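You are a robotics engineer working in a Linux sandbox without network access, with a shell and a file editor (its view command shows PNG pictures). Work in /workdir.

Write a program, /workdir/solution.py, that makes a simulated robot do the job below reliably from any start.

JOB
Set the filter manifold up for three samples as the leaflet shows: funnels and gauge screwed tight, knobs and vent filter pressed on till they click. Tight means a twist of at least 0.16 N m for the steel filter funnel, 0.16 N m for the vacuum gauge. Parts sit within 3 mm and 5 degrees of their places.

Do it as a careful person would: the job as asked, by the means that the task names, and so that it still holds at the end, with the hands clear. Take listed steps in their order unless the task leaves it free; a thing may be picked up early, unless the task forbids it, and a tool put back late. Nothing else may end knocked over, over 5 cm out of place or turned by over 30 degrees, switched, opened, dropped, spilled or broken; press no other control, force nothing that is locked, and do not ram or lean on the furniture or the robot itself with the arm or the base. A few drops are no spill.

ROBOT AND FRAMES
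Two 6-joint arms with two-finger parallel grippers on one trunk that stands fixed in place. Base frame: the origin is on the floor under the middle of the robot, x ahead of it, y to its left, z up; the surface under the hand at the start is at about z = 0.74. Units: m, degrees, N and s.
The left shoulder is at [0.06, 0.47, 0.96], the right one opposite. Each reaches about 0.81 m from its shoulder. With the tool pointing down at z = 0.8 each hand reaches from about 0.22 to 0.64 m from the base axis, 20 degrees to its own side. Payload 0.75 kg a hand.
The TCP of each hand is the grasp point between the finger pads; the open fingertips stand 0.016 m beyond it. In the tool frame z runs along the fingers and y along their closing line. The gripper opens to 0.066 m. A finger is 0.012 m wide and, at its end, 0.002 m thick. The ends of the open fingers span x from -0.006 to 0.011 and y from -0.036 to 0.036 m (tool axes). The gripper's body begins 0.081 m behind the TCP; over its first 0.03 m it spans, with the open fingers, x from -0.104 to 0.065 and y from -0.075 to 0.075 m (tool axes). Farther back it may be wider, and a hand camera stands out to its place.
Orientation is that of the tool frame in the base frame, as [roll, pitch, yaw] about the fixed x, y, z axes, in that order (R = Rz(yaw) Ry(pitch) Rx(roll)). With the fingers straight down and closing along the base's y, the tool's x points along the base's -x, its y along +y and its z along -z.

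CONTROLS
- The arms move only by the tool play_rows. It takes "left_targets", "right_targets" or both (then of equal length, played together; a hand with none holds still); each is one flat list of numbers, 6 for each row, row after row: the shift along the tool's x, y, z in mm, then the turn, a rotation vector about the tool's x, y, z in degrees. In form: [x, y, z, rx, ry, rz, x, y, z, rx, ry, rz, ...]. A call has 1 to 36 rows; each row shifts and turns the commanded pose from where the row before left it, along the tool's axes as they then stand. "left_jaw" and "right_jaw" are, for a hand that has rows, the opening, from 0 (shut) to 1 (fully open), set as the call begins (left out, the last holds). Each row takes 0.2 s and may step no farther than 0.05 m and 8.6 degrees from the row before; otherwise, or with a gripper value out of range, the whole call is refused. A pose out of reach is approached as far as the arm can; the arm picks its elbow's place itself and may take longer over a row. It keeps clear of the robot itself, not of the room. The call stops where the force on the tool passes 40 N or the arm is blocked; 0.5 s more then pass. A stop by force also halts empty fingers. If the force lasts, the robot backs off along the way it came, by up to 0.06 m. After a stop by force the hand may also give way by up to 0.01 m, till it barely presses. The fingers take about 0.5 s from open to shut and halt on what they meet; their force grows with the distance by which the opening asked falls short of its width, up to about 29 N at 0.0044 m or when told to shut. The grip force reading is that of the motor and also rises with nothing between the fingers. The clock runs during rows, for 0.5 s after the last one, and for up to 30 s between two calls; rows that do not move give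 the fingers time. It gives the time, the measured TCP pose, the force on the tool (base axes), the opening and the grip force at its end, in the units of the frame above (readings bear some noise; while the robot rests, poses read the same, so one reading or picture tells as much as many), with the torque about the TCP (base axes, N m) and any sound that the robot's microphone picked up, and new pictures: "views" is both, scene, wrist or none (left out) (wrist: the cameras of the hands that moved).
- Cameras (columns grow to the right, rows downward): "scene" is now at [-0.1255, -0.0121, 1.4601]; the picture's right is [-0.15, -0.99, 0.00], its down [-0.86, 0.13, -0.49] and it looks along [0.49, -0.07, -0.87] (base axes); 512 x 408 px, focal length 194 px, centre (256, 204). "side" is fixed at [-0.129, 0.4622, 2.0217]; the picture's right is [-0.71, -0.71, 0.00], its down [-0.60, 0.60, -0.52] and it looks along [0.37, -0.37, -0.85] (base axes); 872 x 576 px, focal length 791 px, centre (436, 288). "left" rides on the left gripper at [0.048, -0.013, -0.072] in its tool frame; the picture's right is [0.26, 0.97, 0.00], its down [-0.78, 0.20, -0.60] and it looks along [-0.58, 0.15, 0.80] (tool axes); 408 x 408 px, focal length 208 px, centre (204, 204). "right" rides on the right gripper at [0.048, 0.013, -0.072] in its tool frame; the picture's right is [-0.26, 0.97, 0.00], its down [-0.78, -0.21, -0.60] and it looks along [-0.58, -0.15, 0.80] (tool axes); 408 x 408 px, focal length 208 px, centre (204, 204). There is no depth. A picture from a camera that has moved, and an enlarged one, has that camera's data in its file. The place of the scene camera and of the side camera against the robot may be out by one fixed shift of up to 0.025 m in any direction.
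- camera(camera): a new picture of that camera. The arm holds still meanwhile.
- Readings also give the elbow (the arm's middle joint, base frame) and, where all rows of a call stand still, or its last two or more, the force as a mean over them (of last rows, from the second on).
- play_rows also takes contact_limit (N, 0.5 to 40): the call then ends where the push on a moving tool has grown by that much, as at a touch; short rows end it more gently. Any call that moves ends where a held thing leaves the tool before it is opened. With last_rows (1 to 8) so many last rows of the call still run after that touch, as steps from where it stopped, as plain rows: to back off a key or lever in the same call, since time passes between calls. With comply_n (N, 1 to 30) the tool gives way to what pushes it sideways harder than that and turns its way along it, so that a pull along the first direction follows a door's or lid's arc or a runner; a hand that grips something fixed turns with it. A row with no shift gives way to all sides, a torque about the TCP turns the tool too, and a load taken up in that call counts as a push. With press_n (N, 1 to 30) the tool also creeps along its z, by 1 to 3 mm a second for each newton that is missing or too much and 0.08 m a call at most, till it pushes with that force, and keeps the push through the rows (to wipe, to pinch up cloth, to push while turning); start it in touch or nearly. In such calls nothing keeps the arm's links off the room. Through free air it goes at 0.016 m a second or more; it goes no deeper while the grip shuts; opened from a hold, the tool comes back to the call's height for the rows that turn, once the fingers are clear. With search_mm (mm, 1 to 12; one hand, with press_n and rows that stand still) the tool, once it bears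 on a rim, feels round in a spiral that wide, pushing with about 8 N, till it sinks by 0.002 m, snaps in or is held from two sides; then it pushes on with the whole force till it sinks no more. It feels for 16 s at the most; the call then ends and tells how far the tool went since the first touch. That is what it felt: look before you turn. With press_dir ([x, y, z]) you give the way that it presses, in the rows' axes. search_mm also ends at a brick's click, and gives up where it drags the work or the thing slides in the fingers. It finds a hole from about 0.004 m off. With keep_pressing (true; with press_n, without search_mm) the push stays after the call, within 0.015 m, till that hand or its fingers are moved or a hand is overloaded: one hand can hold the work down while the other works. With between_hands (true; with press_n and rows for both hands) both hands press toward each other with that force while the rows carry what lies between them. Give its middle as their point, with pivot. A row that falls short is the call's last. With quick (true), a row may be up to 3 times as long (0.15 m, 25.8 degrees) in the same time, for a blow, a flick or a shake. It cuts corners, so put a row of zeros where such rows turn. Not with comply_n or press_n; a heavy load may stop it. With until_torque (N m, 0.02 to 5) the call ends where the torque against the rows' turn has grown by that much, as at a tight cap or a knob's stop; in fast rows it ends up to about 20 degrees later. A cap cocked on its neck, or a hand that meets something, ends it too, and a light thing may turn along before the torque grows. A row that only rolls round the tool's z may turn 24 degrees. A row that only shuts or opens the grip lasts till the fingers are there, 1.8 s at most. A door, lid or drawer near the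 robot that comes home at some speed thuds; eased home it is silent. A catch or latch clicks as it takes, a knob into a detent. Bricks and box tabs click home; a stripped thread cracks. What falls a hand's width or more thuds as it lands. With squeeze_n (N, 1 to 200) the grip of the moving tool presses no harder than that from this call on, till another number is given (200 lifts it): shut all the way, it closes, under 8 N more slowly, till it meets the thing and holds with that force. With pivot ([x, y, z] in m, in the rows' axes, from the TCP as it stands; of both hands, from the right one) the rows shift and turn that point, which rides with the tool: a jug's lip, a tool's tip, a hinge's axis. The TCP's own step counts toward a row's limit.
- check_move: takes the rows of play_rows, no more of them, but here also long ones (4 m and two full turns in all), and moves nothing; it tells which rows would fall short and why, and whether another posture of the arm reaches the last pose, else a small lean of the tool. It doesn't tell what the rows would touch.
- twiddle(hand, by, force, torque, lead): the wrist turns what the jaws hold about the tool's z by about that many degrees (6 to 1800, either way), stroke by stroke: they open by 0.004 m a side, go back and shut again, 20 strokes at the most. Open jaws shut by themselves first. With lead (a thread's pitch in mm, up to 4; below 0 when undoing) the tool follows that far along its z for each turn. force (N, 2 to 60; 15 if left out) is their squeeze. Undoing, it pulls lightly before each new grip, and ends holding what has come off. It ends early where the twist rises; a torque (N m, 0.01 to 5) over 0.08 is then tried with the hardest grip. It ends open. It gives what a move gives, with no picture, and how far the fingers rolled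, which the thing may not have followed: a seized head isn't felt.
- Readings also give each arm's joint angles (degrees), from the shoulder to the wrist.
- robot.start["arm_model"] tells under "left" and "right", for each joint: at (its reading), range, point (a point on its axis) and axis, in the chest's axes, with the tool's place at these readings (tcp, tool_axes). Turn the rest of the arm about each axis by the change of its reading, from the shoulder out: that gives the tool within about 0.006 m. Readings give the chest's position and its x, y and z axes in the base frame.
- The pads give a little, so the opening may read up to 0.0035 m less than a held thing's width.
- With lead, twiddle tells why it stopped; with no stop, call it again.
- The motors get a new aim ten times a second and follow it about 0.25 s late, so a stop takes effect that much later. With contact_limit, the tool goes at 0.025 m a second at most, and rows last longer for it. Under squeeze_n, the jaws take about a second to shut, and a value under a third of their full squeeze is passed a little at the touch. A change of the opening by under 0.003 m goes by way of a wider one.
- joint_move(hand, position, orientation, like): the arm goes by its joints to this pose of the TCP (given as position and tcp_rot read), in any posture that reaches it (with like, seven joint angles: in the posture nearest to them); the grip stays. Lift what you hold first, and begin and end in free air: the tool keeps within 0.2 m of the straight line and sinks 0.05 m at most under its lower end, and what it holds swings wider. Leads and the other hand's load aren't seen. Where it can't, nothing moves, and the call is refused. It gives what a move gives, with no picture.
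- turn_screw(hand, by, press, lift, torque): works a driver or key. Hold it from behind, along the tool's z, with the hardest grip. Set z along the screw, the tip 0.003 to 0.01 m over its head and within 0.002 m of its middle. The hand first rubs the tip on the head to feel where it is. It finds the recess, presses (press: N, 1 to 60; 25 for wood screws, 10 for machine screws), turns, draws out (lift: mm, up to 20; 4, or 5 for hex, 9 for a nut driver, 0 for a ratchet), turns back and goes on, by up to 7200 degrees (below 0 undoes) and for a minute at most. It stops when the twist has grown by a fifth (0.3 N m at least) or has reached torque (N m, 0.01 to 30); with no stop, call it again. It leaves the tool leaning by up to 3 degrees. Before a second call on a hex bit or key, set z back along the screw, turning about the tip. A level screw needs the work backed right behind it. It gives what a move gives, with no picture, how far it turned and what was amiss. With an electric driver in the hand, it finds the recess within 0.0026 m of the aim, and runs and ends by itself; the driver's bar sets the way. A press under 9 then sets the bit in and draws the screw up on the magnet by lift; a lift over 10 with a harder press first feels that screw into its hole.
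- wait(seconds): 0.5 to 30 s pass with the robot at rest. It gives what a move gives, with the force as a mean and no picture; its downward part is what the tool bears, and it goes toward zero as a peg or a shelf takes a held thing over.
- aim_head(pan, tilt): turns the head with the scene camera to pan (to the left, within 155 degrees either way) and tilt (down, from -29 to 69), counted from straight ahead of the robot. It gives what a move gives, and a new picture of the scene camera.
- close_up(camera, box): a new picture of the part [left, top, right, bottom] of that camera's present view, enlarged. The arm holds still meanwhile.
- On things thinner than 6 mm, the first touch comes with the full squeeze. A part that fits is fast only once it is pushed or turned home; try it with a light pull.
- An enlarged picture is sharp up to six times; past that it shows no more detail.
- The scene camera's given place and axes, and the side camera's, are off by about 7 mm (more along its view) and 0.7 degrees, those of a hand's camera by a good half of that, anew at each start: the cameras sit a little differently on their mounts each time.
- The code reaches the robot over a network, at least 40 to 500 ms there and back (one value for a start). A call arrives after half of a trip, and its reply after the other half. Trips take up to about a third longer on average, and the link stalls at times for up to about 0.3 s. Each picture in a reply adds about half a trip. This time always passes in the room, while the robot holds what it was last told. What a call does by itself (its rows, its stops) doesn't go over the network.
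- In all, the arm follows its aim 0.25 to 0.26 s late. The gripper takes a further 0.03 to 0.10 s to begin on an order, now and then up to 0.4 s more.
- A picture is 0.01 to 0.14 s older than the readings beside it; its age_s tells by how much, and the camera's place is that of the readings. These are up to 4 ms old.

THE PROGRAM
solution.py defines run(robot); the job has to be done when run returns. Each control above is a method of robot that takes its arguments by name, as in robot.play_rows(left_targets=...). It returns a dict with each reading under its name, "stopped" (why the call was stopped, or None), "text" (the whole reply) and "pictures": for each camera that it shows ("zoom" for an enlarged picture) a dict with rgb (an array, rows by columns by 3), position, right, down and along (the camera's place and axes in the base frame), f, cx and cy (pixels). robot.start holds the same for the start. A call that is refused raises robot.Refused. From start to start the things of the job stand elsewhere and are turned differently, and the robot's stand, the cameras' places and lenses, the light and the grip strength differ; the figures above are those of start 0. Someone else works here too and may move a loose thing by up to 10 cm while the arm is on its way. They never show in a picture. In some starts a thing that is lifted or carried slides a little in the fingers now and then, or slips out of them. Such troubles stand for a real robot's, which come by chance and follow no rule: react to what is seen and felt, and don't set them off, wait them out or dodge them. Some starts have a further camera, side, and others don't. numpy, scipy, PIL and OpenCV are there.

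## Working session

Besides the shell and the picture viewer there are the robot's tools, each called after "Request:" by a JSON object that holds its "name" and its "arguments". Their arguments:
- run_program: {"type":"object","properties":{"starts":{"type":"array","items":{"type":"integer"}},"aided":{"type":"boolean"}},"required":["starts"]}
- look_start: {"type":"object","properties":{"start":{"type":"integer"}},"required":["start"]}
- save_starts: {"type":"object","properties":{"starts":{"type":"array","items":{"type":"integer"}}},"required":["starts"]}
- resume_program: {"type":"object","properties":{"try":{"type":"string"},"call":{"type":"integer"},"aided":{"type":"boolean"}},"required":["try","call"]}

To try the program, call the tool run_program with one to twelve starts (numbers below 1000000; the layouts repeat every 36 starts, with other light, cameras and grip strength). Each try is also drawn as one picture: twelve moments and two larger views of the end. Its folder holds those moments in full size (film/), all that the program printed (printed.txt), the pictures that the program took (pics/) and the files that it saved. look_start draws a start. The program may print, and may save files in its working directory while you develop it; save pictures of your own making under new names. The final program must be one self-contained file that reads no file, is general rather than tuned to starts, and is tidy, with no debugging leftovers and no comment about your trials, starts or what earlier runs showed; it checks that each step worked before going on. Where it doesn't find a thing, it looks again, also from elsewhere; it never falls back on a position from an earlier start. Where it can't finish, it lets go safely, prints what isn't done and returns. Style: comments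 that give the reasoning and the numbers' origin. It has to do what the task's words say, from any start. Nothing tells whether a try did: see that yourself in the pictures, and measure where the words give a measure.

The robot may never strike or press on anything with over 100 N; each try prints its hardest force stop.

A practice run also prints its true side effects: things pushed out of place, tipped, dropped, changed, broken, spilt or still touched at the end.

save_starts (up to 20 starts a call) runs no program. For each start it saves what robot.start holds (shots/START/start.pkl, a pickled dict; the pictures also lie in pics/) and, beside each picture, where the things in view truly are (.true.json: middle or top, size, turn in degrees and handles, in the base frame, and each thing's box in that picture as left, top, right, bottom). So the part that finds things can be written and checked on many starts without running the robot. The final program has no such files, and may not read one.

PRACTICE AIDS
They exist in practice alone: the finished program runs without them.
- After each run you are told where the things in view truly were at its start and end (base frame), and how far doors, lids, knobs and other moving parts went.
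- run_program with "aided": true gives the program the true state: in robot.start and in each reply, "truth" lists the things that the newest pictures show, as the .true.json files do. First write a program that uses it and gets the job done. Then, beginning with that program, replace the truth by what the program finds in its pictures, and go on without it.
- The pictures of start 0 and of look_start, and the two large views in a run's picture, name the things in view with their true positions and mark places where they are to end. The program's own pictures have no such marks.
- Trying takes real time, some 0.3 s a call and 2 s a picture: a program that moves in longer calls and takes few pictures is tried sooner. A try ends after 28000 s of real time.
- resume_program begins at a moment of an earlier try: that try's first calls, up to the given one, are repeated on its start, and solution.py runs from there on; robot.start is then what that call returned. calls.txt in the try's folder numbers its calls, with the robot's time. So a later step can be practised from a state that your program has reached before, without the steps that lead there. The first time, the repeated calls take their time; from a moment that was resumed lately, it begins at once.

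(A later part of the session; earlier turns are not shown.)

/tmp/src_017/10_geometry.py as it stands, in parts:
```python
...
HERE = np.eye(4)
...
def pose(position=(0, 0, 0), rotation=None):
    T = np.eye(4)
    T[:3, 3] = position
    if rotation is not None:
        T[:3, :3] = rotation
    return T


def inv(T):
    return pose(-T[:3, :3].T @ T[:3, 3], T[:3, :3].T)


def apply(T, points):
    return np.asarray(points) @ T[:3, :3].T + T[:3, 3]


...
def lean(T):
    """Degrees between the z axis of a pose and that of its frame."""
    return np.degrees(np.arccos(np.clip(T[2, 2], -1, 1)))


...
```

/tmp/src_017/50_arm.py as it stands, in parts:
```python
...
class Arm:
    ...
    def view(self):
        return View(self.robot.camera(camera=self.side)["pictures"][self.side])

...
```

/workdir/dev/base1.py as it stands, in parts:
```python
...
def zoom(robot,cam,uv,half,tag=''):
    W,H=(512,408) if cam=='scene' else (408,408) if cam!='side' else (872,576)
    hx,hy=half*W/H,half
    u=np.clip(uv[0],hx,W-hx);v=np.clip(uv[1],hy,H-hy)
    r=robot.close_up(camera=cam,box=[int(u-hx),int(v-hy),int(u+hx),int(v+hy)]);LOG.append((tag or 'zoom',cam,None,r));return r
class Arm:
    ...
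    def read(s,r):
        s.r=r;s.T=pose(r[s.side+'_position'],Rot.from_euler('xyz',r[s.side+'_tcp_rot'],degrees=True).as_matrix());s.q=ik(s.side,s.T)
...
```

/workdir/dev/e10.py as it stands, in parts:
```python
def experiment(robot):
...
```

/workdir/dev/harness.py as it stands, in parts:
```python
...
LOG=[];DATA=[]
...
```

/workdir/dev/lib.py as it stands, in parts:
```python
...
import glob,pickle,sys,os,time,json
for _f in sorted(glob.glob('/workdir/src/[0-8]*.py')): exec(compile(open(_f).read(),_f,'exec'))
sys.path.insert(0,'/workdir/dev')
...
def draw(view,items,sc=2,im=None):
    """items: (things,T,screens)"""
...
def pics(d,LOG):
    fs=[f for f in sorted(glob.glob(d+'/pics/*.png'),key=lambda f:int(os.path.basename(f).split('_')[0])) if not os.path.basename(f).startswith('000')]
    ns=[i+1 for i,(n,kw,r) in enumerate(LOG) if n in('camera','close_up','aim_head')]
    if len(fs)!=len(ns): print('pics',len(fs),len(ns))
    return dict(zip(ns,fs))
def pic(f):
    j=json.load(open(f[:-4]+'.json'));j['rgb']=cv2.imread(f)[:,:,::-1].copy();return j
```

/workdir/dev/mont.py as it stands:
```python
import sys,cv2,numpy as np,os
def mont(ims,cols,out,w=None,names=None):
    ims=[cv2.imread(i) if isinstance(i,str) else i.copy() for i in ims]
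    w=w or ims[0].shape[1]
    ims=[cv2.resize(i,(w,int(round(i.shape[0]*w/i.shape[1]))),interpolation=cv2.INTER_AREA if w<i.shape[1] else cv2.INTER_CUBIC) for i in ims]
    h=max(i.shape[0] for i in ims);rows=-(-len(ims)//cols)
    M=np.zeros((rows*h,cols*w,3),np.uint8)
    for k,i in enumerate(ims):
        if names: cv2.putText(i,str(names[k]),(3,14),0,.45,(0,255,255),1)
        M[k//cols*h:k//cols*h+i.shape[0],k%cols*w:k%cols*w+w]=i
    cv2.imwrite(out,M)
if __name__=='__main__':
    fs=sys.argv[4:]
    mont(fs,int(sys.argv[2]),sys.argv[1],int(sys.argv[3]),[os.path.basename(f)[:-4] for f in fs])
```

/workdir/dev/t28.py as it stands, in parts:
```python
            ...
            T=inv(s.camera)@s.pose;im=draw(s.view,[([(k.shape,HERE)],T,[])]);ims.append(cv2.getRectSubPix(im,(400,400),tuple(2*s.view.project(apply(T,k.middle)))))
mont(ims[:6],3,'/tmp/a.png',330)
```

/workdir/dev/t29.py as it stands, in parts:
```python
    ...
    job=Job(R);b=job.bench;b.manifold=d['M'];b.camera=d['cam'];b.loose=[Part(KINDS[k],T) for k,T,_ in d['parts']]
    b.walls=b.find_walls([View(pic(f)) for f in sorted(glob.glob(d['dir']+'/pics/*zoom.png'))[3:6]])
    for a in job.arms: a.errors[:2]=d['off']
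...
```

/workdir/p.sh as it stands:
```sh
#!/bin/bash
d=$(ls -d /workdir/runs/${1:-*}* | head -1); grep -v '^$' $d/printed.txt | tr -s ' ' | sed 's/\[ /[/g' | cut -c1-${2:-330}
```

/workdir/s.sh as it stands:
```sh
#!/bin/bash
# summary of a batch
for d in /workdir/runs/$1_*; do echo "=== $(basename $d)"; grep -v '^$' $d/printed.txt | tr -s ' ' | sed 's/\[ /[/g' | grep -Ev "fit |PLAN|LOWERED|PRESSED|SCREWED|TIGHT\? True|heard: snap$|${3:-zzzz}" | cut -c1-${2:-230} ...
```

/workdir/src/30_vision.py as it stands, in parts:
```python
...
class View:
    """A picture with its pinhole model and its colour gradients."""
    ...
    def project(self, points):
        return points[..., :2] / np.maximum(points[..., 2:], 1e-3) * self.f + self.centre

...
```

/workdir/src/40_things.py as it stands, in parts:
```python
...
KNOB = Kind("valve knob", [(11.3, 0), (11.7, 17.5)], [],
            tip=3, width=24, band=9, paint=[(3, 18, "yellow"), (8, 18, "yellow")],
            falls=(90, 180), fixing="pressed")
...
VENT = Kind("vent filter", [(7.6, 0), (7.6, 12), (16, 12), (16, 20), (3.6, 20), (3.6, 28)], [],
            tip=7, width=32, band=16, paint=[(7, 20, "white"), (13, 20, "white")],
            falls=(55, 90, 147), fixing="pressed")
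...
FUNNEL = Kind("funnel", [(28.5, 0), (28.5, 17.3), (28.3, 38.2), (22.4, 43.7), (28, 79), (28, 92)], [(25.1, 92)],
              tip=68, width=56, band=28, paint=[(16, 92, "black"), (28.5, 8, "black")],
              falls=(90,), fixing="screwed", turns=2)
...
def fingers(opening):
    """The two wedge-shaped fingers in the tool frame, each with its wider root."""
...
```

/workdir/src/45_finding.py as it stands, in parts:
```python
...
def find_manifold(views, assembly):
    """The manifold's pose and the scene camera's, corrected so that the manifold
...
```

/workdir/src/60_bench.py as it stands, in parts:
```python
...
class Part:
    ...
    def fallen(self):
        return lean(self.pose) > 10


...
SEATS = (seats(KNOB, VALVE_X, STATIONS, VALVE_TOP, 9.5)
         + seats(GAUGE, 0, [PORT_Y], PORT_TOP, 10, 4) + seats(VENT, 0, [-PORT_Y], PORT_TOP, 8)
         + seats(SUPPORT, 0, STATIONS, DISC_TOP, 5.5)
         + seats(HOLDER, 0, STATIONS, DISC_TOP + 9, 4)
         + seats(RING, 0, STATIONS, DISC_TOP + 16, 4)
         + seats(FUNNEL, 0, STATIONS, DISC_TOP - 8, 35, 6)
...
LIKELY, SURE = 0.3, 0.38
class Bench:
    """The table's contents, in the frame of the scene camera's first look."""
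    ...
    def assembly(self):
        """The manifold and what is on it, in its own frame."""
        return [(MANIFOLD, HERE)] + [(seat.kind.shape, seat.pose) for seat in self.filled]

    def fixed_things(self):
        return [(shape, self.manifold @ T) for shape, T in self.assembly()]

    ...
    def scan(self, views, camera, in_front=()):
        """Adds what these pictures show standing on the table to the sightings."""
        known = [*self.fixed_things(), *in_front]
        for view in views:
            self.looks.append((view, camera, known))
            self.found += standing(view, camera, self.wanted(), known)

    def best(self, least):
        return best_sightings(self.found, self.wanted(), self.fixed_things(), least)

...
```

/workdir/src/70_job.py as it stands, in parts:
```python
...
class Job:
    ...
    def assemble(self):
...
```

Request:
{"name": "run_program", "arguments": {"starts": [1,2,3,5,6,10], "aided": true}}

```text
start 1: the program ran to its end; ended at 351 s after 115 calls; force stops 0; side effects: none; picture: runs/018_start1/film.png
truly, at the start (base frame, m): steel filter support middle [0.257, -0.172, 0.746], turned -3.0 degrees; green membrane holder middle [0.272, 0.288, 0.745], turned -177.0 degrees; red seal ring middle [0.359, -0.567, 0.745], turned 33.0 degrees; funnel lid middle [0.547, -0.478, 0.753], turned -71.0 degrees; steel filter support middle [0.279, 0.118, 0.746], turned 97.0 degrees; green membrane holder middle [0.272, 0.197, 0.745], turned -86.0 degrees; red seal ring middle [0.232, -0.695, 0.745], turned 12.0 degrees; funnel lid middle [0.586, -0.735, 0.753], turned 93.0 degrees; steel filter support middle [0.597, 0.085, 0.746], turned 17.0 degrees; green membrane holder middle [0.557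, -0.013, 0.745], turned 148.0 degrees; red seal ring middle [0.467, -0.608, 0.745], turned 122.0 degrees; funnel lid middle [0.275, -0.522, 0.753], turned 74.0 degrees; steel filter funnel middle [0.367, 0.345, 0.786], turned -22.0 degrees; yellow valve knob middle [0.396, -0.644, 0.749], turned 43.0 degrees; steel filter funnel middle [0.289, -0.06, 0.786], turned 123.0 degrees; yellow valve knob middle [0.407, -0.459, 0.749], turned -122.0 degrees
truly, at the end (base frame, m): steel filter support middle [0.257, -0.172, 0.746], turned -3.0 degrees; green membrane holder middle [0.272, 0.288, 0.745], turned -177.0 degrees; red seal ring middle [0.359, -0.567, 0.745], turned 33.0 degrees; funnel lid middle [0.547, -0.478, 0.753], turned -71.0 degrees; steel filter support middle [0.279, 0.118, 0.746], turned 97.0 degrees; green membrane holder middle [0.272, 0.197, 0.745], turned -86.0 degrees; red seal ring middle [0.232, -0.695, 0.745], turned 12.0 degrees; funnel lid middle [0.586, -0.735, 0.753], turned 93.0 degrees; steel filter support middle [0.597, 0.085, 0.746], turned 17.0 degrees; green membrane holder middle [0.557, -0.013, 0.745], turned 148.0 degrees; red seal ring middle [0.467, -0.608, 0.745], turned 122.0 degrees; funnel lid middle [0.275, -0.522, 0.753], turned 74.0 degrees; steel filter funnel middle [0.367, 0.345, 0.786], turned -22.0 degrees; yellow valve knob middle [0.396, -0.644, 0.749], turned 43.0 degrees; steel filter funnel middle [0.289, -0.06, 0.786], turned 123.0 degrees; yellow valve knob middle [0.407, -0.459, 0.749], turned -122.0 degrees

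start 2: the program ran to its end; ended at 418 s after 152 calls; force stops 0; side effects: none; picture: runs/018_start2/film.png
truly, at the start (base frame, m): steel filter support middle [0.274, 0.002, 0.746], turned -164.0 degrees; green membrane holder middle [0.562, -0.186, 0.745], turned 83.0 degrees; red seal ring middle [0.32, -0.532, 0.745], turned -37.0 degrees; funnel lid middle [0.59, -0.581, 0.753], turned 10.0 degrees; steel filter support middle [0.325, -0.125, 0.746], turned 97.0 degrees; green membrane holder middle [0.599, 0.049, 0.745], turned -32.0 degrees; red seal ring middle [0.416, -0.543, 0.745], turned -146.0 degrees; funnel lid middle [0.564, -0.366, 0.753], turned 157.0 degrees; steel filter support middle [0.323, 0.105, 0.746], turned -59.0 degrees; green membrane holder middle [0.378, 0.233, 0.745], turned 52.0 degrees; red seal ring middle [0.338, -0.742, 0.745], turned -161.0 degrees; funnel lid middle [0.34, -0.628, 0.753], turned -164.0 degrees; steel filter funnel middle [0.447, 0.054, 0.786], turned 81.0 degrees; yellow valve knob middle [0.508, -0.779, 0.749], turned 85.0 degrees; steel filter funnel middle [0.593, -0.064, 0.786], turned 141.0 degrees; yellow valve knob middle [0.318, -0.309, 0.749], turned 132.0 degrees
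truly, at the end (base frame, m): steel filter support middle [0.274, 0.002, 0.746], turned -164.0 degrees; green membrane holder middle [0.562, -0.186, 0.745], turned 83.0 degrees; red seal ring middle [0.32, -0.532, 0.745], turned -37.0 degrees; funnel lid middle [0.59, -0.581, 0.753], turned 10.0 degrees; steel filter support middle [0.325, -0.125, 0.746], turned 97.0 degrees; green membrane holder middle [0.599, 0.049, 0.745], turned -32.0 degrees; red seal ring middle [0.416, -0.543, 0.745], turned -146.0 degrees; funnel lid middle [0.564, -0.366, 0.753], turned 157.0 degrees; steel filter support middle [0.323, 0.105, 0.746], turned -59.0 degrees; green membrane holder middle [0.378, 0.233, 0.745], turned 52.0 degrees; red seal ring middle [0.338, -0.742, 0.745], turned -161.0 degrees; funnel lid middle [0.34, -0.628, 0.753], turned -164.0 degrees; steel filter funnel middle [0.447, 0.054, 0.786], turned 81.0 degrees; yellow valve knob middle [0.508, -0.779, 0.749], turned 85.0 degrees; steel filter funnel middle [0.585, -0.471, 0.786], turned 71.0 degrees; yellow valve knob middle [0.318, -0.309, 0.749], turned 132.0 degrees

start 3: the program ran to its end; ended at 294 s after 103 calls; force stops 0; side effects: none; picture: runs/018_start3/film.png
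truly, at the start (base frame, m): steel filter support middle [0.286, -0.119, 0.746], turned -68.0 degrees; green membrane holder middle [0.515, 0.178, 0.745], turned -1.0 degrees; red seal ring middle [0.291, -0.419, 0.745], turned 135.0 degrees; funnel lid middle [0.367, -0.594, 0.753], turned -17.0 degrees; steel filter support middle [0.35, 0.246, 0.746], turned 77.0 degrees; green membrane holder middle [0.312, 0.075, 0.745], turned -122.0 degrees; red seal ring middle [0.562, -0.593, 0.745], turned -139.0 degrees; funnel lid middle [0.562, -0.414, 0.753], turned 170.0 degrees; steel filter support middle [0.395, 0.056, 0.746], turned 20.0 degrees; green membrane holder middle [0.337, 0.333, 0.745], turned 71.0 degrees; red seal ring middle [0.281, -0.505, 0.745], turned 9.0 degrees; funnel lid middle [0.69, -0.496, 0.753], turned 65.0 degrees; steel filter funnel middle [0.567, -0.142, 0.786], turned -47.0 degrees; yellow valve knob middle [0.499, -0.499, 0.749], turned -128.0 degrees; steel filter funnel middle [0.567, 0.053, 0.786], turned -129.0 degrees; yellow valve knob middle [0.402, -0.758, 0.749], turned 103.0 degrees
truly, at the end (base frame, m): steel filter support middle [0.286, -0.119, 0.746], turned -68.0 degrees; green membrane holder middle [0.515, 0.178, 0.745], turned -1.0 degrees; red seal ring middle [0.291, -0.419, 0.745], turned 135.0 degrees; funnel lid middle [0.367, -0.594, 0.753], turned -17.0 degrees; steel filter support middle [0.35, 0.246, 0.746], turned 77.0 degrees; green membrane holder middle [0.312, 0.075, 0.745], turned -122.0 degrees; red seal ring middle [0.562, -0.593, 0.745], turned -139.0 degrees; funnel lid middle [0.562, -0.414, 0.753], turned 170.0 degrees; steel filter support middle [0.395, 0.056, 0.746], turned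 20.0 degrees; green membrane holder middle [0.337, 0.333, 0.745], turned 71.0 degrees; red seal ring middle [0.281, -0.505, 0.745], turned 9.0 degrees; funnel lid middle [0.69, -0.496, 0.753], turned 65.0 degrees; steel filter funnel middle [0.567, -0.142, 0.786], turned -47.0 degrees; yellow valve knob middle [0.499, -0.499, 0.749], turned -128.0 degrees; steel filter funnel middle [0.236, -0.052, 0.786], turned 156.0 degrees; yellow valve knob middle [0.402, -0.758, 0.749], turned 103.0 degrees

start 5: the program ran to its end; ended at 456 s after 136 calls; force stops 0; side effects: none; picture: runs/018_start5/film.png
truly, at the start (base frame, m): steel filter support middle [0.369, 0.294, 0.746], turned -14.0 degrees; green membrane holder middle [0.617, -0.062, 0.745], turned 108.0 degrees; red seal ring middle [0.606, -0.373, 0.745], turned 131.0 degrees; funnel lid middle [0.533, -0.747, 0.753], turned 97.0 degrees; steel filter support middle [0.391, 0.135, 0.746], turned 143.0 degrees; green membrane holder middle [0.34, -0.128, 0.745], turned -132.0 degrees; red seal ring middle [0.615, -0.581, 0.745], turned -164.0 degrees; funnel lid middle [0.694, -0.73, 0.753], turned 90.0 degrees; steel filter support middle [0.344, -0.034, 0.746], turned 101.0 degrees; green membrane holder middle [0.535, 0.241, 0.745], turned 52.0 degrees; red seal ring middle [0.437, -0.672, 0.745], turned 169.0 degrees; funnel lid middle [0.377, -0.536, 0.753], turned 166.0 degrees; steel filter funnel middle [0.485, 0.016, 0.786], turned 11.0 degrees; yellow valve knob middle [0.35, -0.464, 0.749], turned 164.0 degrees; steel filter funnel middle [0.693, 0.124, 0.786], turned 91.0 degrees; yellow valve knob middle [0.353, -0.662, 0.749], turned -48.0 degrees
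truly, at the end (base frame, m): steel filter support middle [0.369, 0.294, 0.746], turned -14.0 degrees; green membrane holder middle [0.617, -0.062, 0.745], turned 108.0 degrees; red seal ring middle [0.606, -0.373, 0.745], turned 131.0 degrees; funnel lid middle [0.533, -0.747, 0.753], turned 97.0 degrees; steel filter support middle [0.391, 0.135, 0.746], turned 143.0 degrees; green membrane holder middle [0.34, -0.128, 0.745], turned -132.0 degrees; red seal ring middle [0.615, -0.581, 0.745], turned -164.0 degrees; funnel lid middle [0.694, -0.73, 0.753], turned 90.0 degrees; steel filter support middle [0.344, -0.034, 0.746], turned 101.0 degrees; green membrane holder middle [0.535, 0.241, 0.745], turned 52.0 degrees; red seal ring middle [0.437, -0.672, 0.745], turned 169.0 degrees; funnel lid middle [0.377, -0.536, 0.753], turned 166.0 degrees; steel filter funnel middle [0.485, 0.016, 0.786], turned 11.0 degrees; yellow valve knob middle [0.35, -0.464, 0.749], turned 164.0 degrees; steel filter funnel middle [0.595, -0.495, 0.786], turned -133.0 degrees; yellow valve knob middle [0.353, -0.662, 0.749], turned -48.0 degrees

start 6: the program ran to its end; ended at 298 s after 111 calls; force stops 0; side effects: none; picture: runs/018_start6/film.png
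truly, at the start (base frame, m): steel filter support middle [0.319, 0.126, 0.746], turned 180.0 degrees; green membrane holder middle [0.249, 0.234, 0.745], turned 124.0 degrees; red seal ring middle [0.293, -0.765, 0.745], turned -141.0 degrees; funnel lid middle [0.503, -0.413, 0.753], turned 106.0 degrees; steel filter support middle [0.326, 0.041, 0.746], turned -58.0 degrees; green membrane holder middle [0.518, 0.057, 0.745], turned -93.0 degrees; red seal ring middle [0.546, -0.541, 0.745], turned 175.0 degrees; funnel lid middle [0.348, -0.681, 0.753], turned 58.0 degrees; steel filter support middle [0.243, 0.126, 0.746], turned 108.0 degrees; green membrane holder middle [0.418, 0.1, 0.745], turned -118.0 degrees; red seal ring middle [0.597, -0.668, 0.745], turned -161.0 degrees; funnel lid middle [0.361, -0.546, 0.753], turned -118.0 degrees; steel filter funnel middle [0.554, -0.043, 0.786], turned -85.0 degrees; yellow valve knob middle [0.191, -0.742, 0.749], turned -70.0 degrees; steel filter funnel middle [0.254, -0.149, 0.786], turned -30.0 degrees; yellow valve knob middle [0.216, -0.569, 0.749], turned 59.0 degrees
truly, at the end (base frame, m): steel filter support middle [0.319, 0.126, 0.746], turned 180.0 degrees; green membrane holder middle [0.249, 0.234, 0.745], turned 124.0 degrees; red seal ring middle [0.293, -0.765, 0.745], turned -141.0 degrees; funnel lid middle [0.503, -0.413, 0.753], turned 106.0 degrees; steel filter support middle [0.326, 0.041, 0.746], turned -58.0 degrees; green membrane holder middle [0.518, 0.057, 0.745], turned -93.0 degrees; red seal ring middle [0.546, -0.541, 0.745], turned 175.0 degrees; funnel lid middle [0.348, -0.681, 0.753], turned 58.0 degrees; steel filter support middle [0.243, 0.126, 0.746], turned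 108.0 degrees; green membrane holder middle [0.418, 0.1, 0.745], turned -118.0 degrees; red seal ring middle [0.597, -0.668, 0.745], turned -161.0 degrees; funnel lid middle [0.361, -0.546, 0.753], turned -118.0 degrees; steel filter funnel middle [0.492, -0.153, 0.786], turned -11.0 degrees; yellow valve knob middle [0.474, -0.642, 0.752], turned -109.0 degrees; steel filter funnel middle [0.254, -0.149, 0.786], turned -30.0 degrees; yellow valve knob middle [0.216, -0.569, 0.749], turned 59.0 degrees

start 10: the program ran to its end; ended at 338 s after 115 calls; force stops 0; side effects: none; picture: runs/018_start10/film.png
truly, at the start (base frame, m): steel filter support middle [0.284, 0.002, 0.746], turned 26.0 degrees; green membrane holder middle [0.285, -0.076, 0.745], turned 174.0 degrees; red seal ring middle [0.567, -0.32, 0.745], turned 115.0 degrees; funnel lid middle [0.558, -0.431, 0.753], turned 147.0 degrees; steel filter support middle [0.35, 0.212, 0.746], turned -11.0 degrees; green membrane holder middle [0.465, 0.022, 0.745], turned 109.0 degrees; red seal ring middle [0.29, -0.467, 0.745], turned -17.0 degrees; funnel lid middle [0.327, -0.823, 0.753], turned 94.0 degrees; steel filter support middle [0.33, 0.328, 0.746], turned -62.0 degrees; green membrane holder middle [0.614, 0.009, 0.745], turned -80.0 degrees; red seal ring middle [0.599, -0.623, 0.745], turned 122.0 degrees; funnel lid middle [0.504, -0.693, 0.753], turned -133.0 degrees; steel filter funnel middle [0.465, 0.099, 0.786], turned -90.0 degrees; yellow valve knob middle [0.514, -0.516, 0.749], turned -97.0 degrees; steel filter funnel middle [0.595, -0.112, 0.786], turned 8.0 degrees; yellow valve knob middle [0.25, -0.678, 0.749], turned -133.0 degrees
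truly, at the end (base frame, m): steel filter support middle [0.284, 0.002, 0.746], turned 26.0 degrees; green membrane holder middle [0.285, -0.076, 0.745], turned 174.0 degrees; red seal ring middle [0.567, -0.32, 0.745], turned 115.0 degrees; funnel lid middle [0.558, -0.431, 0.753], turned 147.0 degrees; steel filter support middle [0.35, 0.212, 0.746], turned -11.0 degrees; green membrane holder middle [0.465, 0.022, 0.745], turned 109.0 degrees; red seal ring middle [0.29, -0.467, 0.745], turned -17.0 degrees; funnel lid middle [0.327, -0.823, 0.753], turned 94.0 degrees; steel filter support middle [0.33, 0.328, 0.746], turned -62.0 degrees; green membrane holder middle [0.614, 0.009, 0.745], turned -80.0 degrees; red seal ring middle [0.599, -0.623, 0.745], turned 122.0 degrees; funnel lid middle [0.504, -0.693, 0.753], turned -133.0 degrees; steel filter funnel middle [0.465, 0.099, 0.786], turned -90.0 degrees; yellow valve knob middle [0.514, -0.516, 0.749], turned -97.0 degrees; steel filter funnel middle [0.582, -0.541, 0.786], turned 133.0 degrees; yellow valve knob middle [0.25, -0.678, 0.749], turned -133.0 degrees
```

```bash
cd /workdir && ./s.sh 018 170 "^real|missing" 24
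```

```text
=== 018_start1
LAID funnel 90 [347.5 88.5 768.5] 48
LAID again funnel 90 [417.9 188.5 768.5] 90
SEEN [('holder', array([870.1, -804.1, 755.9]), 30), ('funnel', array([502.1, -912.5, 768.5]), 89)] off [-8.9 11.7]
NO WAY 0
NO WAY 0
LAID knob 90 [550.2 -592.3 751.7] 48
LAID again knob 90 [567.2 -597.7 751.7] -90
SEEN [] off [-9.9 15.9]
=== 018_start10
LAID funnel 90 [422.1 -687. 768.5] 48
LAID again funnel 90 [327.8 -721.6 768.5] 90
 TILTED steel filter funnel [0.383, -0.701, 0.769] 91
SEEN [('funnel', array([372.2, -712.5, 768.6]), 91)] off [-13.2 -16.3]
#64 RIGHT right 60 cost 13 [570.6 -548.2 740. ] 0
LAID vent 55 [390.5 -698.8 746.2] 22
SEEN [] off [-13.3 -15.9]
=== 018_start2
LAID funnel 90 [499.1 -645.5 768.5] 48
LAID again funnel 90 [446.6 -609.8 768.5] 90
 TILTED steel filter funnel [0.477, -0.659, 0.769] 91
SEEN [('funnel', array([488.5, -630.9, 767.6]), 90)] off [3.5 26.7]
#62 RIGHT right 90 cost 16 [484.6 -589.8 768.5] 90
#73 RIGHT right 48 cost 12 [594.5 -445.8 740. ] 0
LAID gauge 43 [519.1 -646.7 744.8] 22
LAID again gauge 43 [474.1 -633.9 744.8] 48
SEEN [('gauge', array([496. , -644.4, 755.5]), 53)] off [5.1 26.5]
#138 RIGHT right 30 cost 6 [544.6 -655.8 740. ] 0
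=== 018_start3
T the funnel has slipped
SEEN [] off [7.2 -1.8]
LAID gauge 43 [497.5 -654.4 744.8] -22
LAID again gauge 43 [460.2 -664.7 744.8] 37
SEEN [('gauge', array([479. , -669.2, 755.4]), 52)] off [6.4 -0.7]
#90 RIGHT right 22 cost 6 [470.7 -662.5 740. ] 0
=== 018_start5
LAID funnel 90 [303.5 9.6 768.5] 48
LAID again funnel 90 [457.5 -588.5 768.5] 90
 TILTED steel filter funnel [0.496, -0.576, 0.769] 91
SEEN [('funnel', array([503.4, -598.1, 769.5]), 91)] off [9. -16.5]
#68 RIGHT right 60 cost 13 [603.9 -514.2 740. ] 0
LAID vent 55 [544.4 -633.1 746.2] 22
LAID again vent 55 [526.9 -663.4 746.2] -70
SEEN [('vent', array([868.2, -743.8, 753.5]), 157)] off [9. -15.9]
NO WAY 0
=== 018_start6
LAID funnel 90 [439. -714.6 768.5] 48
LAID again funnel 90 [400.4 -621.1 768.5] 90
 TILTED steel filter funnel [0.462, -0.631, 0.768] 91
SEEN [('funnel', array([445.2, -616.5, 768.7]), 91)] off [-22.3 15.2]
#61 RIGHT right 60 cost 13 [481.3 -136.4 740. ] 0
LAID knob 90 [496.1 -677.9 751.7] 48
LAID again knob 90 [447.8 -623.2 751.7] 90
 TILTED yellow valve knob [0.474, -0.642, 0.752] 90
SEEN [] off [-22.5 16.8]
 TILTED yellow valve knob [0.474, -0.642, 0.752] 90
```

```bash
cd /workdir && ./p.sh 018_start1 150 | sed -n 1,45p; ./p.sh 018_start3 150 | sed -n 1,16p; ls runs/018_start1/pics | grep png | tr '\n' ' '
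```

```text
 #11 fit find_camera sh 0.94 n 490 sur 1.0 [1.5 0.2 2.2 -0.1 -0. 0.2]
 #11 fit sight_manifold sh 0.67 n 539 sur 1.1 [6.8 -20.6 10.2 -2. 1. 2.1]
 #14 fit find_camera sh 0.87 n 510 sur 2.6 [6. -3.7 -1.6 -0.1 0.5 -0.1]
 #14 fit sight_manifold sh 0.67 n 556 sur 1.6 [2.2 -25.8 -4.1 -2.9 0.2 3.7]
 #17 fit sight_part funnel sh 0.74 n 148 sur 1.2 [-3.5 0.5 -0.7 0.6 0.4 0.1]
 #19 fit sight_part funnel sh 0.67 n 256 sur 0.5 [0.4 -0.3 -0.3 -0. -0. -0. ]
 #24 fit look funnel sh 0.67 n 265 sur 0.6 [0.3 -0.1 -0.2 -0.2 -0.1 -0. ]
LAID funnel 90 [347.5 88.5 768.5] 48
 #29 fit sight_part funnel sh 0.62 n 225 sur 1.1 [-2.5 3.3 2. -0.4 1.8 -0.5]
 #31 fit sight_part funnel sh 0.58 n 309 sur 0.1 [0. -0.5 -0. -0.1 -0.2 -0. ]
 #35 fit look funnel sh 0.56 n 306 sur 0.4 [-0. 0.1 0.5 0. -0.2 -0. ]
LAID again funnel 90 [417.9 188.5 768.5] 90
#46 missing ['funnel']
#46 missing ['funnel']
#48 missing ['funnel']
#50 missing ['funnel']
#52 missing ['funnel']
#55 missing ['holder', 'funnel']
#57 missing ['holder', 'funnel']
#60 missing ['holder', 'funnel']
#62 missing ['holder', 'funnel']
#62 missing ['holder', 'funnel']
#62 missing ['funnel']
SEEN [('holder', array([870.1, -804.1, 755.9]), 30), ('funnel', array([502.1, -912.5, 768.5]), 89)] off [-8.9 11.7]
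NO WAY 0
NO WAY 0
 #66 fit sight_part knob sh 1.00 n 83 sur 2.1 [6.6 2.3 0.2 0.9 -0.2 0.5]
 #68 fit sight_part knob sh 0.92 n 92 sur 2.6 [0.7 1.7 0.1 0.6 -0.4 0.3]
 #74 fit look knob sh 0.75 n 53 sur 2.3 [0. -0. -0.9 1.1 4.8 0. ]
 #74 fit look knob sh 0.74 n 53 sur 1.7 [0. -0.1 5.1 1.1 4.8 0. ]
LAID knob 90 [550.2 -592.3 751.7] 48
 #80 fit sight_part knob sh 0.79 n 62 sur 1.2 [-1.8 2. -2.2 1.4 0.7 -0.3]
 #82 fit sight_part knob sh 0.76 n 74 sur 0.4 [0.1 0.7 0. 1.2 -1.2 0. ]
 #86 fit look knob sh 0.85 n 63 sur 1.5 [-0.3 0.2 -0. 1.5 1. -0. ]
LAID again knob 90 [567.2 -597.7 751.7] -90
#97 missing ['funnel']
#97 missing ['funnel']
#99 missing ['funnel']
#101 missing ['funnel']
#103 missing ['funnel']
#106 missing ['funnel']
#108 missing ['funnel']
#111 missing ['funnel']
#113 missing ['funnel']
#113 missing ['funnel']
 #11 fit find_camera sh 0.86 n 420 sur 1.7 [-4.5 -2. 2.5 0.1 0.1 0.1]
 #11 fit sight_manifold sh 0.54 n 441 sur 1.4 [-15.9 1.2 5.3 -0.5 -1.9 -2.6]
 #14 fit find_camera sh 0.82 n 412 sur 2.1 [-4.1 1.4 -0.5 0.2 -0.2 -0.5]
 #14 fit sight_manifold sh 0.72 n 528 sur 1.3 [-14.5 21.3 3.8 2.6 0.8 0.8]
 #17 fit sight_part funnel sh 0.65 n 154 sur 0.6 [0.6 0.9 -0.7 0.2 -0.3 0.1]
 #19 fit sight_part funnel sh 0.55 n 217 sur 0.5 [0.6 -0.6 -0.4 -0. -0. -0. ]
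 #26 fit look funnel sh 0.11 n 43 sur 1.6 [-0.4 -2.2 -0.2 -1.6 0.6 0. ]
 #26 fit look funnel sh 0.19 n 64 sur 5.3 [2.5 0.5 -14.1 0.3 8.4 -0. ]
T the funnel has slipped
SEEN [] off [7.2 -1.8]
 #44 fit sight_part gauge sh 0.73 n 101 sur 1.2 [-0.5 -0.4 -1.4 -0.4 0.1 -0. ]
 #46 fit sight_part gauge sh 0.77 n 128 sur 0.8 [-0.9 -0.5 0.5 -0.3 0.1 -0.1]
 #50 fit look gauge sh 0.76 n 123 sur 1.5 [-0.2 0.2 1.7 0.9 -0.9 0. ]
LAID gauge 43 [497.5 -654.4 744.8] -22
 #56 fit sight_part gauge sh 0.83 n 130 sur 3.2 [-1.2 2.4 2.3 -8.7 8.3 0.8]
 #58 fit sight_part gauge sh 0.79 n 178 sur 0.8 [-1. 0.1 0.9 0.2 0.5 0.4]
000_left.png 000_right.png 000_scene.png 000_side.png 003_scene.png 004_zoom.png 005_zoom.png 006_zoom.png 007_zoom.png 008_zoom.png 009_zoom.png 012_left.png 017_right.png 022_left.png 024_left.png 031_left.png 037_left.png 040_left.png 045_left.png 052_scene.png 053_zoom.png 054_zoom.png 055_zoom.png 056_zoom.png 057_zoom.png 058_zoom.png 061_right.png 063_right.png 066_right.png 070_left.png 073_left.png 077_right.png 079_right.png 082_scene.png 084_right.png 087_right.png 094_right.png 101_right.png 103_right.png 108_right.png 114_scene.png 115_zoom.png 116_zoom.png 117_zoom.png 118_zoom.png 119_zoom.png 120_zoom.png 122_right.png 125_right.png 127_right.png 131_left.png 133_left.png 137_right.png 139_right.png 142_scene.png 
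```

View /workdir/runs/018_start1/film.png

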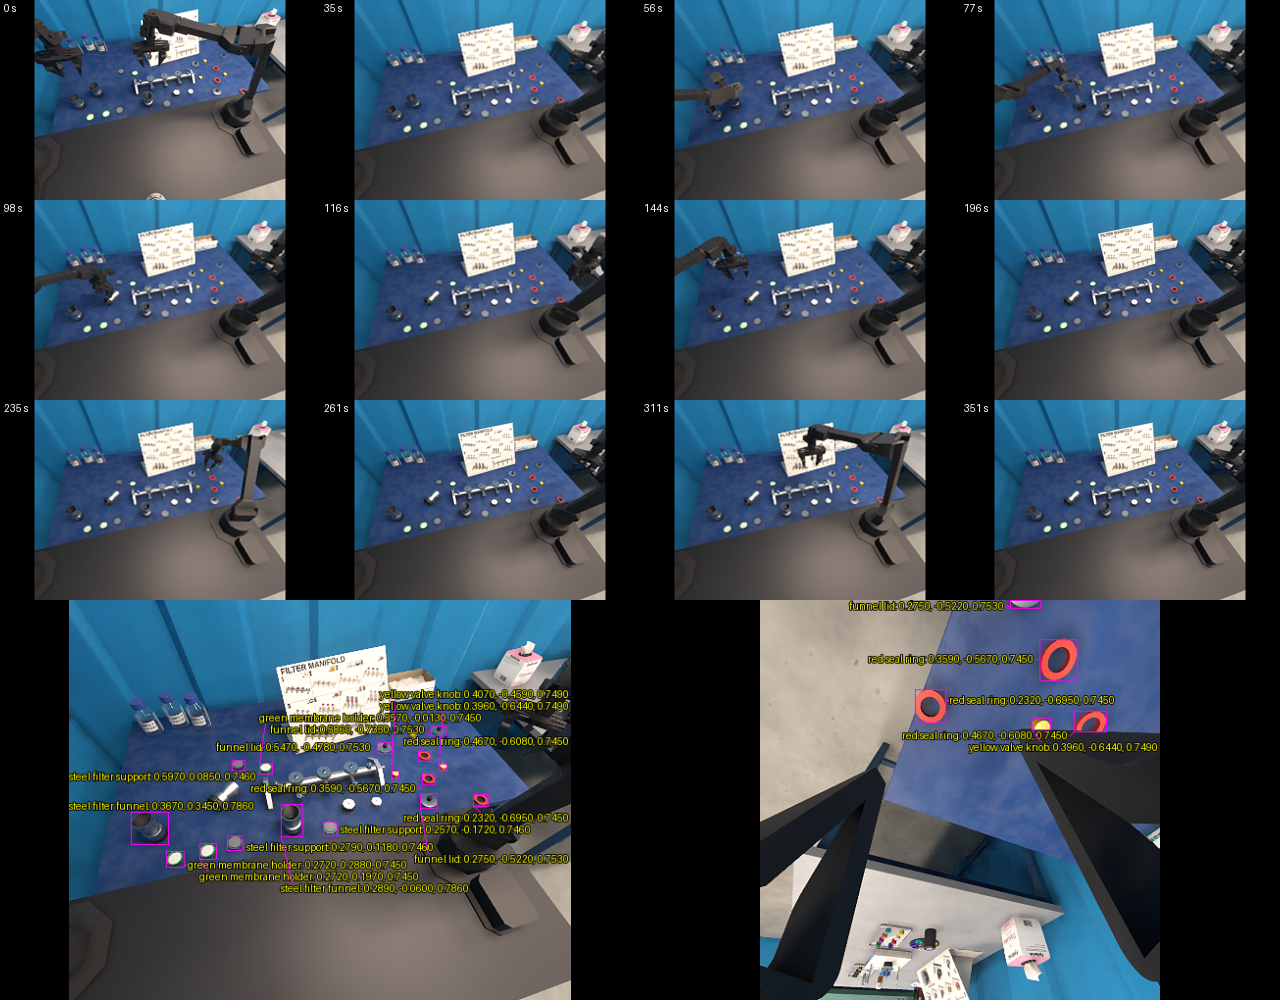

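```bash
cd /workdir/dev && cat > t30.py <<'EOF'
from lib import *
np.set_printoptions(precision=0)
ims=[]
for d,k,which in (('018_start1',FUNNEL,1),('018_start5',VENT,2),('018_start6',KNOB,2),('018_start10',VENT,2),('018_start1',KNOB,2)):
    d='/workdir/runs/'+d
    Zs=sorted(glob.glob(d+'/pics/*zoom.png'));b=Bench(None)
    b.manifold,b.camera=find_manifold([View(pic(f)) for f in Zs[:6]],b.assembly())
    views=[View(pic(f)) for f in Zs[6*which:6*which+6]]
    b.scan(views,b.camera)
    print(d[-7:],[(round(float(s.score),2),(s.pose[:2,3]*1e3).astype(int).tolist()) for s in b.best(.2) if s.kind is k])
    known=b.fixed_things()+[(s.kind.shape,s.pose) for s in b.best(SURE) if s.kind is not k]
    t=time.time();F=[s for v in views for s in fallen(v,b.camera,[k],known)]
    F.sort(key=lambda s:-s.score);out=[]
    for s in F:
        if all(norm(s.pose[:3,3]-o.pose[:3,3])>.012 for o in out): out.append(s)
    print(' ',k.name,len(F),'%.1fs'%(time.time()-t),[(round(float(s.score),2),(apply(s.pose,k.middle)*1e3).astype(int).tolist(),int(lean(s.pose))) for s in out[:6]])
    near={'t1F':(.45,.14),'t5V':(.53,-.66),'t6K':(.45,-.62),'10V':(.39,-.7),'t1K':(.567,-.598)}[d[-2:]+'FVK'[[FUNNEL,VENT,KNOB].index(k)]]
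    p=np.r_[near,.755];v=max(views,key=lambda v:-norm(v.project(apply(inv(b.camera),p))/v.size-.5))
    c=[s for s in F if s.view is v and norm(apply(s.pose,k.middle)-p)<.05]
    im=draw(v,[([(k.shape,HERE)],inv(s.camera)@s.pose,[]) for s in c[:1]]);ims.append(cv2.getRectSubPix(im,(400,400),tuple(2*v.project(apply(inv(b.camera),p)))))
ims.append(cv2.imread('/workdir/runs/018_start3/f0026.jpg'))
ims.append(cv2.imread('/workdir/runs/018_start1/f0080.jpg'))
ims.append(cv2.imread('/workdir/runs/018_start1/f0029.jpg'))
mont(ims,4,'/tmp/a.png',330)
EOF
python t30.py
```

```text
_start1 [(0.72, [365, 362]), (0.65, [284, -43])]
  funnel 330 17.9s [(0.32, [502, -912, 768], 89), (0.28, [379, 373, 768], 93), (0.19, [301, -44, 768], 87), (0.17, [378, 371, 768], 88), (0.17, [406, 394, 768], 88), (0.17, [400, -890, 768], 91)]
_start5 [(0.26, [697, -171])]
  vent filter 150 14.3s [(0.45, [533, -656, 754], 58), (0.44, [702, -174, 756], 95), (0.42, [531, -655, 756], 92), (0.28, [366, -547, 753], 151), (0.28, [533, -659, 753], 150), (0.27, [533, -657, 754], 58)]
_start6 [(0.94, [257, -657]), (0.45, [198, -550]), (0.42, [457, -627])]
  valve knob 125 8.0s [(0.78, [456, -627, 751], 93), (0.76, [455, -627, 751], 88), (0.73, [257, -658, 748], 173), (0.36, [263, -669, 751], 90), (0.01, [620, -288, 751], 83), (0.0, [237, 471, 751], 88)]
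start10 [(0.32, [867, 347])]
  vent filter 160 16.3s [(0.49, [647, -73, 755], 91), (0.49, [389, -711, 754], 56), (0.42, [849, 156, 753], 144), (0.41, [856, 355, 753], 146), (0.37, [387, -705, 754], 53), (0.36, [863, 173, 753], 144)]
_start1 [(1.0, [400, -441]), (0.97, [388, -626]), (0.49, [572, -598])]
  valve knob 175 6.1s [(0.76, [389, -627, 748], 174), (0.75, [401, -442, 748], 174), (0.64, [398, -440, 751], 82), (0.63, [572, -599, 751], 91), (0.63, [572, -599, 750], 89), (0.59, [387, -624, 751], 77)]
```

View /tmp/a.png

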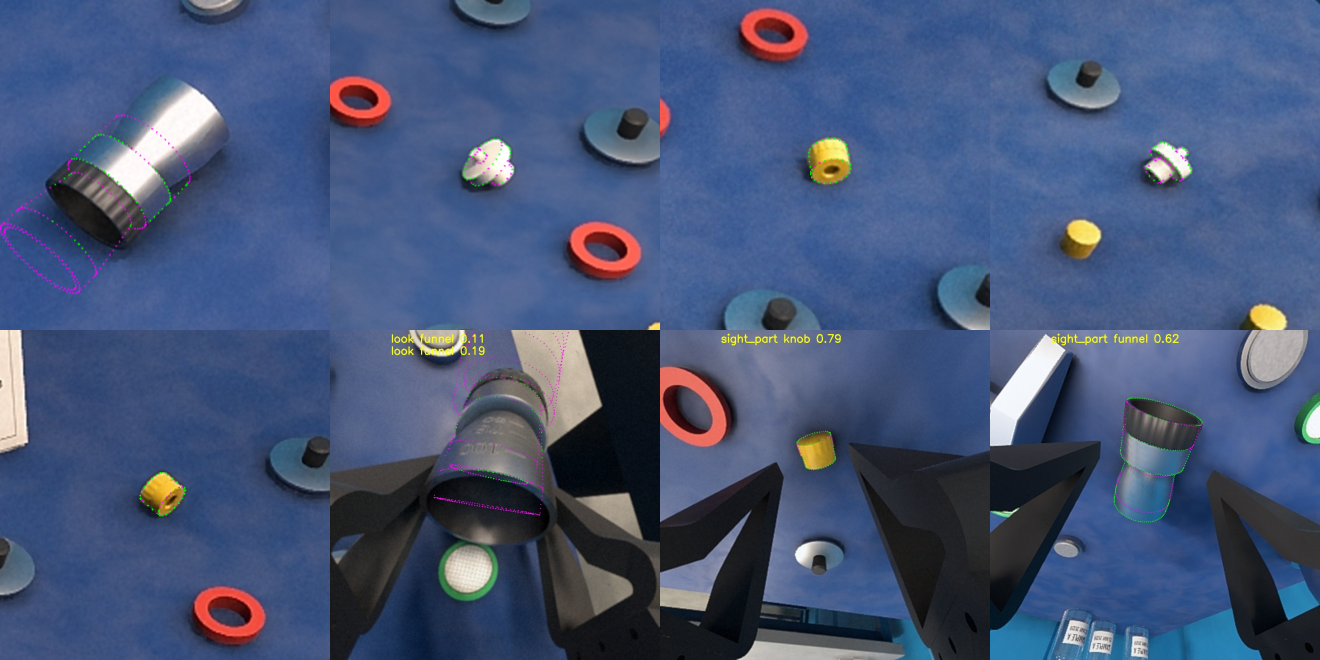

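```bash
cd /workdir/dev && cat > replay.py <<'EOF'
from lib import *
class Done(BaseException): pass
class Fake:
    class Refused(Exception): pass
    def __init__(s,d):
        s.LOG,_=pickle.load(open(d+'/log.pkl','rb'));s.P=pics(d,s.LOG);s.n=0
        f='/workdir/shots/%s/start.pkl'%d.split('start')[-1]
        s.start=pickle.load(open(f,'rb')) if os.path.exists(f) else dict(s.LOG[0][2])
        s.start['pictures']={k:pic(d+'/pics/000_%s.png'%k) for k in('left','right','scene')}
    def __getattr__(s,name):
        def call(**kw):
            while s.n<len(s.LOG) and s.LOG[s.n][0]=='camera' and s.LOG[s.n][1]['camera']=='scene': s.n+=1
            if s.n>=len(s.LOG) or s.LOG[s.n][0]!=name: raise Done(s.n)
            r=dict(s.LOG[s.n][2]);s.n+=1
            if s.n in s.P: r['pictures']={s.P[s.n].split('_')[-1][:-4]:pic(s.P[s.n])}
            return r
        return call
def short(k): return 'vent' if k is VENT else k.name.split()[-1]
def dump(b,name):
    pickle.dump(dict(M=b.manifold,cam=b.camera,walls=b.walls,filled=len(b.filled),looks=[(dict(rgb=v.rgb,f=v.f,cx=v.centre[0]+.5,cy=v.centre[1]+.5,right=X,down=Y,along=Z,position=Z),c,k[-1][1] if len(k)>len(b.filled)+1 else None) for v,c,k in b.looks]),open('/workdir/dev/looks/'+name+'.pkl','wb'))
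if __name__=='__main__':
    os.makedirs('/workdir/dev/looks',exist_ok=True)
    exec(open(sys.argv[1]).read())
    def _tilted(): pass
    old=Bench.find_fallen
    def new(b):
        if len(b.looks)>6: dump(b,'%s_%d'%(os.path.basename(d),SPY.n))
        old(b)
    Bench.find_fallen=new
    for d in sys.argv[2:]:
        SPY=Fake(d)
        try: experiment(SPY)
        except Done as e: print('diverged',e)
EOF
(python replay.py e10.py ../runs/018_start{1,2,3} > /tmp/o1 2>&1 & python replay.py e10.py ../runs/018_start{5,6,10} >/tmp/o2 2>&1; wait; grep -h "SEEN\|diver\|Error" /tmp/o1 /tmp/o2 | cut -c1-130); ls looks
```

```text
SEEN [('holder', array([ 870.111 , -804.0701,  755.8849]), 30), ('funnel', array([ 502.1037, -912.5352,  768.5278]), 89)] off [-8.
SEEN [] off [-9.865  15.9319]
SEEN [('funnel', array([ 488.5186, -630.8669,  767.5956]), 90)] off [ 3.4748 26.7423]
SEEN [('gauge', array([ 496.0254, -644.3824,  755.4913]), 53)] off [ 5.113  26.5418]
SEEN [] off [ 7.2231 -1.8158]
SEEN [('gauge', array([ 478.9842, -669.2417,  755.4203]), 52)] off [ 6.4067 -0.6605]
SEEN [('funnel', array([ 503.4355, -598.147 ,  769.5262]), 91)] off [  9.0116 -16.484 ]
SEEN [('vent', array([ 868.1626, -743.8199,  753.5218]), 157)] off [  8.9578 -15.851 ]
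SEEN [('funnel', array([ 445.2193, -616.4761,  768.7248]), 91)] off [-22.3231  15.2042]
SEEN [] off [-22.492   16.7769]
SEEN [('funnel', array([ 372.2195, -712.4736,  768.6472]), 91)] off [-13.1805 -16.2969]
SEEN [] off [-13.3283 -15.9377]
018_start10_113.pkl
018_start10_64.pkl
018_start1_113.pkl
018_start1_62.pkl
018_start2_138.pkl
018_start2_62.pkl
018_start3_90.pkl
018_start5_134.pkl
018_start5_68.pkl
018_start6_61.pkl
```

```bash
cd /workdir/dev && sed -i "s#glob.glob('/workdir/src/\[0-8\]\*.py')#glob.glob(os.environ.get('SRC','/workdir/src')+'/[0-8]*.py')#" lib.py && cat > t31.py <<'EOF'
from replay import *
d=sys.argv[1];SPY=Fake(d);job=Job(SPY);b=job.bench
old=Bench.sightings
def new(b,views,camera):
    if len(views)>1: b.looks=[]
    arm=min(job.arms,key=lambda a:norm(a.camera-camera))
    b.looks+=[(v,camera,b.fixed_things()+([] if len(views)>1 else [(0,arm.tool)])) for v in views]
    if len(b.looks)==13:
        dump(b,'%s_%d'%(os.path.basename(d),SPY.n));K.append(1)
        if len(K)==int(sys.argv[2]): sys.exit()
    return old(b,views,camera)
K=[];Bench.sightings=new
job.assemble()
EOF
(SRC=/tmp/src_017 python t31.py ../runs/017_start45 1 & SRC=/tmp/src_017 python t31.py ../runs/017_start53 3; wait) 2>&1 | tail; ls looks | grep 017
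cat > t32.py <<'EOF'
from replay import *
def load(f):
    D=pickle.load(open(f,'rb'));b=Bench(None);b.manifold,b.camera,b.walls,b.filled=D['M'],D['cam'],D['walls'],SEATS[:D['filled']]
    for p,c,T in D['looks']: b.scan([View(p)],c,[] if T is None else [(fingers(.066),T)])
    return b
def idx(b,s): return next(i for i,l in enumerate(b.looks) if l[0] is s.view)
def show(b,s): return '%s %.2f (%d,%d) v%d'%(short(s.kind),s.score,*apply(s.pose,s.kind.middle)[:2]*1e3,idx(b,s))+(' t%d h%d'%(lean(s.pose),np.degrees(np.arctan2(s.pose[1,2],s.pose[0,2]))) if lean(s.pose)>1 else '')
def crop(s,size=300):
    T=inv(s.camera)@s.pose;im=draw(s.view,[([(s.kind.shape,HERE)],T,[])]);return cv2.getRectSubPix(im,(size,size),tuple(2*s.view.project(apply(T,s.kind.middle))))
if __name__=='__main__':
    ims=[]
    for f in sorted(glob.glob('looks/*.pkl')):
        b=load(f);all_=b.found;best=b.best(LIKELY)
        b.found=[s for s in all_ if idx(b,s)<6];scene=b.best(SURE)
        new=[s for s in best if not any(s.kind is t.kind and norm(s.pose[:3,3]-t.pose[:3,3])<.012 for t in scene)]
        lost=[s for s in scene if not any(s.kind is t.kind and norm(s.pose[:3,3]-t.pose[:3,3])<.012 for t in best)]
        print(f[6:-4],'NEW',[show(b,s) for s in new],'LOST',[show(b,s) for s in lost]);ims+=[crop(s,200) for s in new]
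    mont(ims[:18],6,'/tmp/a.png',200)
EOF
python t32.py
```

```text
Setback: the right hand was stopped: stopped in row 12 (right hand): the held thing left the tool; the commanded pose is now the measured one.
Setback: the vacuum gauge is not where it was.
Setback: the right hand was stopped: stopped in row 13 (right hand): the held thing left the tool; the commanded pose is now the measured one.
Setback: the right hand was stopped: stopped in row 9 (right hand): the held thing left the tool; the commanded pose is now the measured one.
Setback: the funnel has slipped.
017_start45_496.pkl
017_start53_401.pkl
017_start53_490.pkl
017_start53_533.pkl
017_start45_496 NEW ['lid 0.94 (552,-294) v11'] LOST []
017_start53_401 NEW [] LOST []
017_start53_490 NEW [] LOST []
017_start53_533 NEW [] LOST []
018_start10_113 NEW ['vent 0.43 (647,-287) v11'] LOST []
018_start10_64 NEW [] LOST []
018_start1_113 NEW [] LOST []
018_start1_62 NEW ['support 0.81 (268,213) v9'] LOST ['holder 0.80 (270,214) v0', 'support 0.71 (593,100) v3']
018_start2_138 NEW [] LOST []
018_start2_62 NEW [] LOST []
018_start3_90 NEW [] LOST []
018_start5_134 NEW ['vent 0.34 (853,-769) v6'] LOST []
018_start5_68 NEW [] LOST []
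018_start6_61 NEW [] LOST []
```

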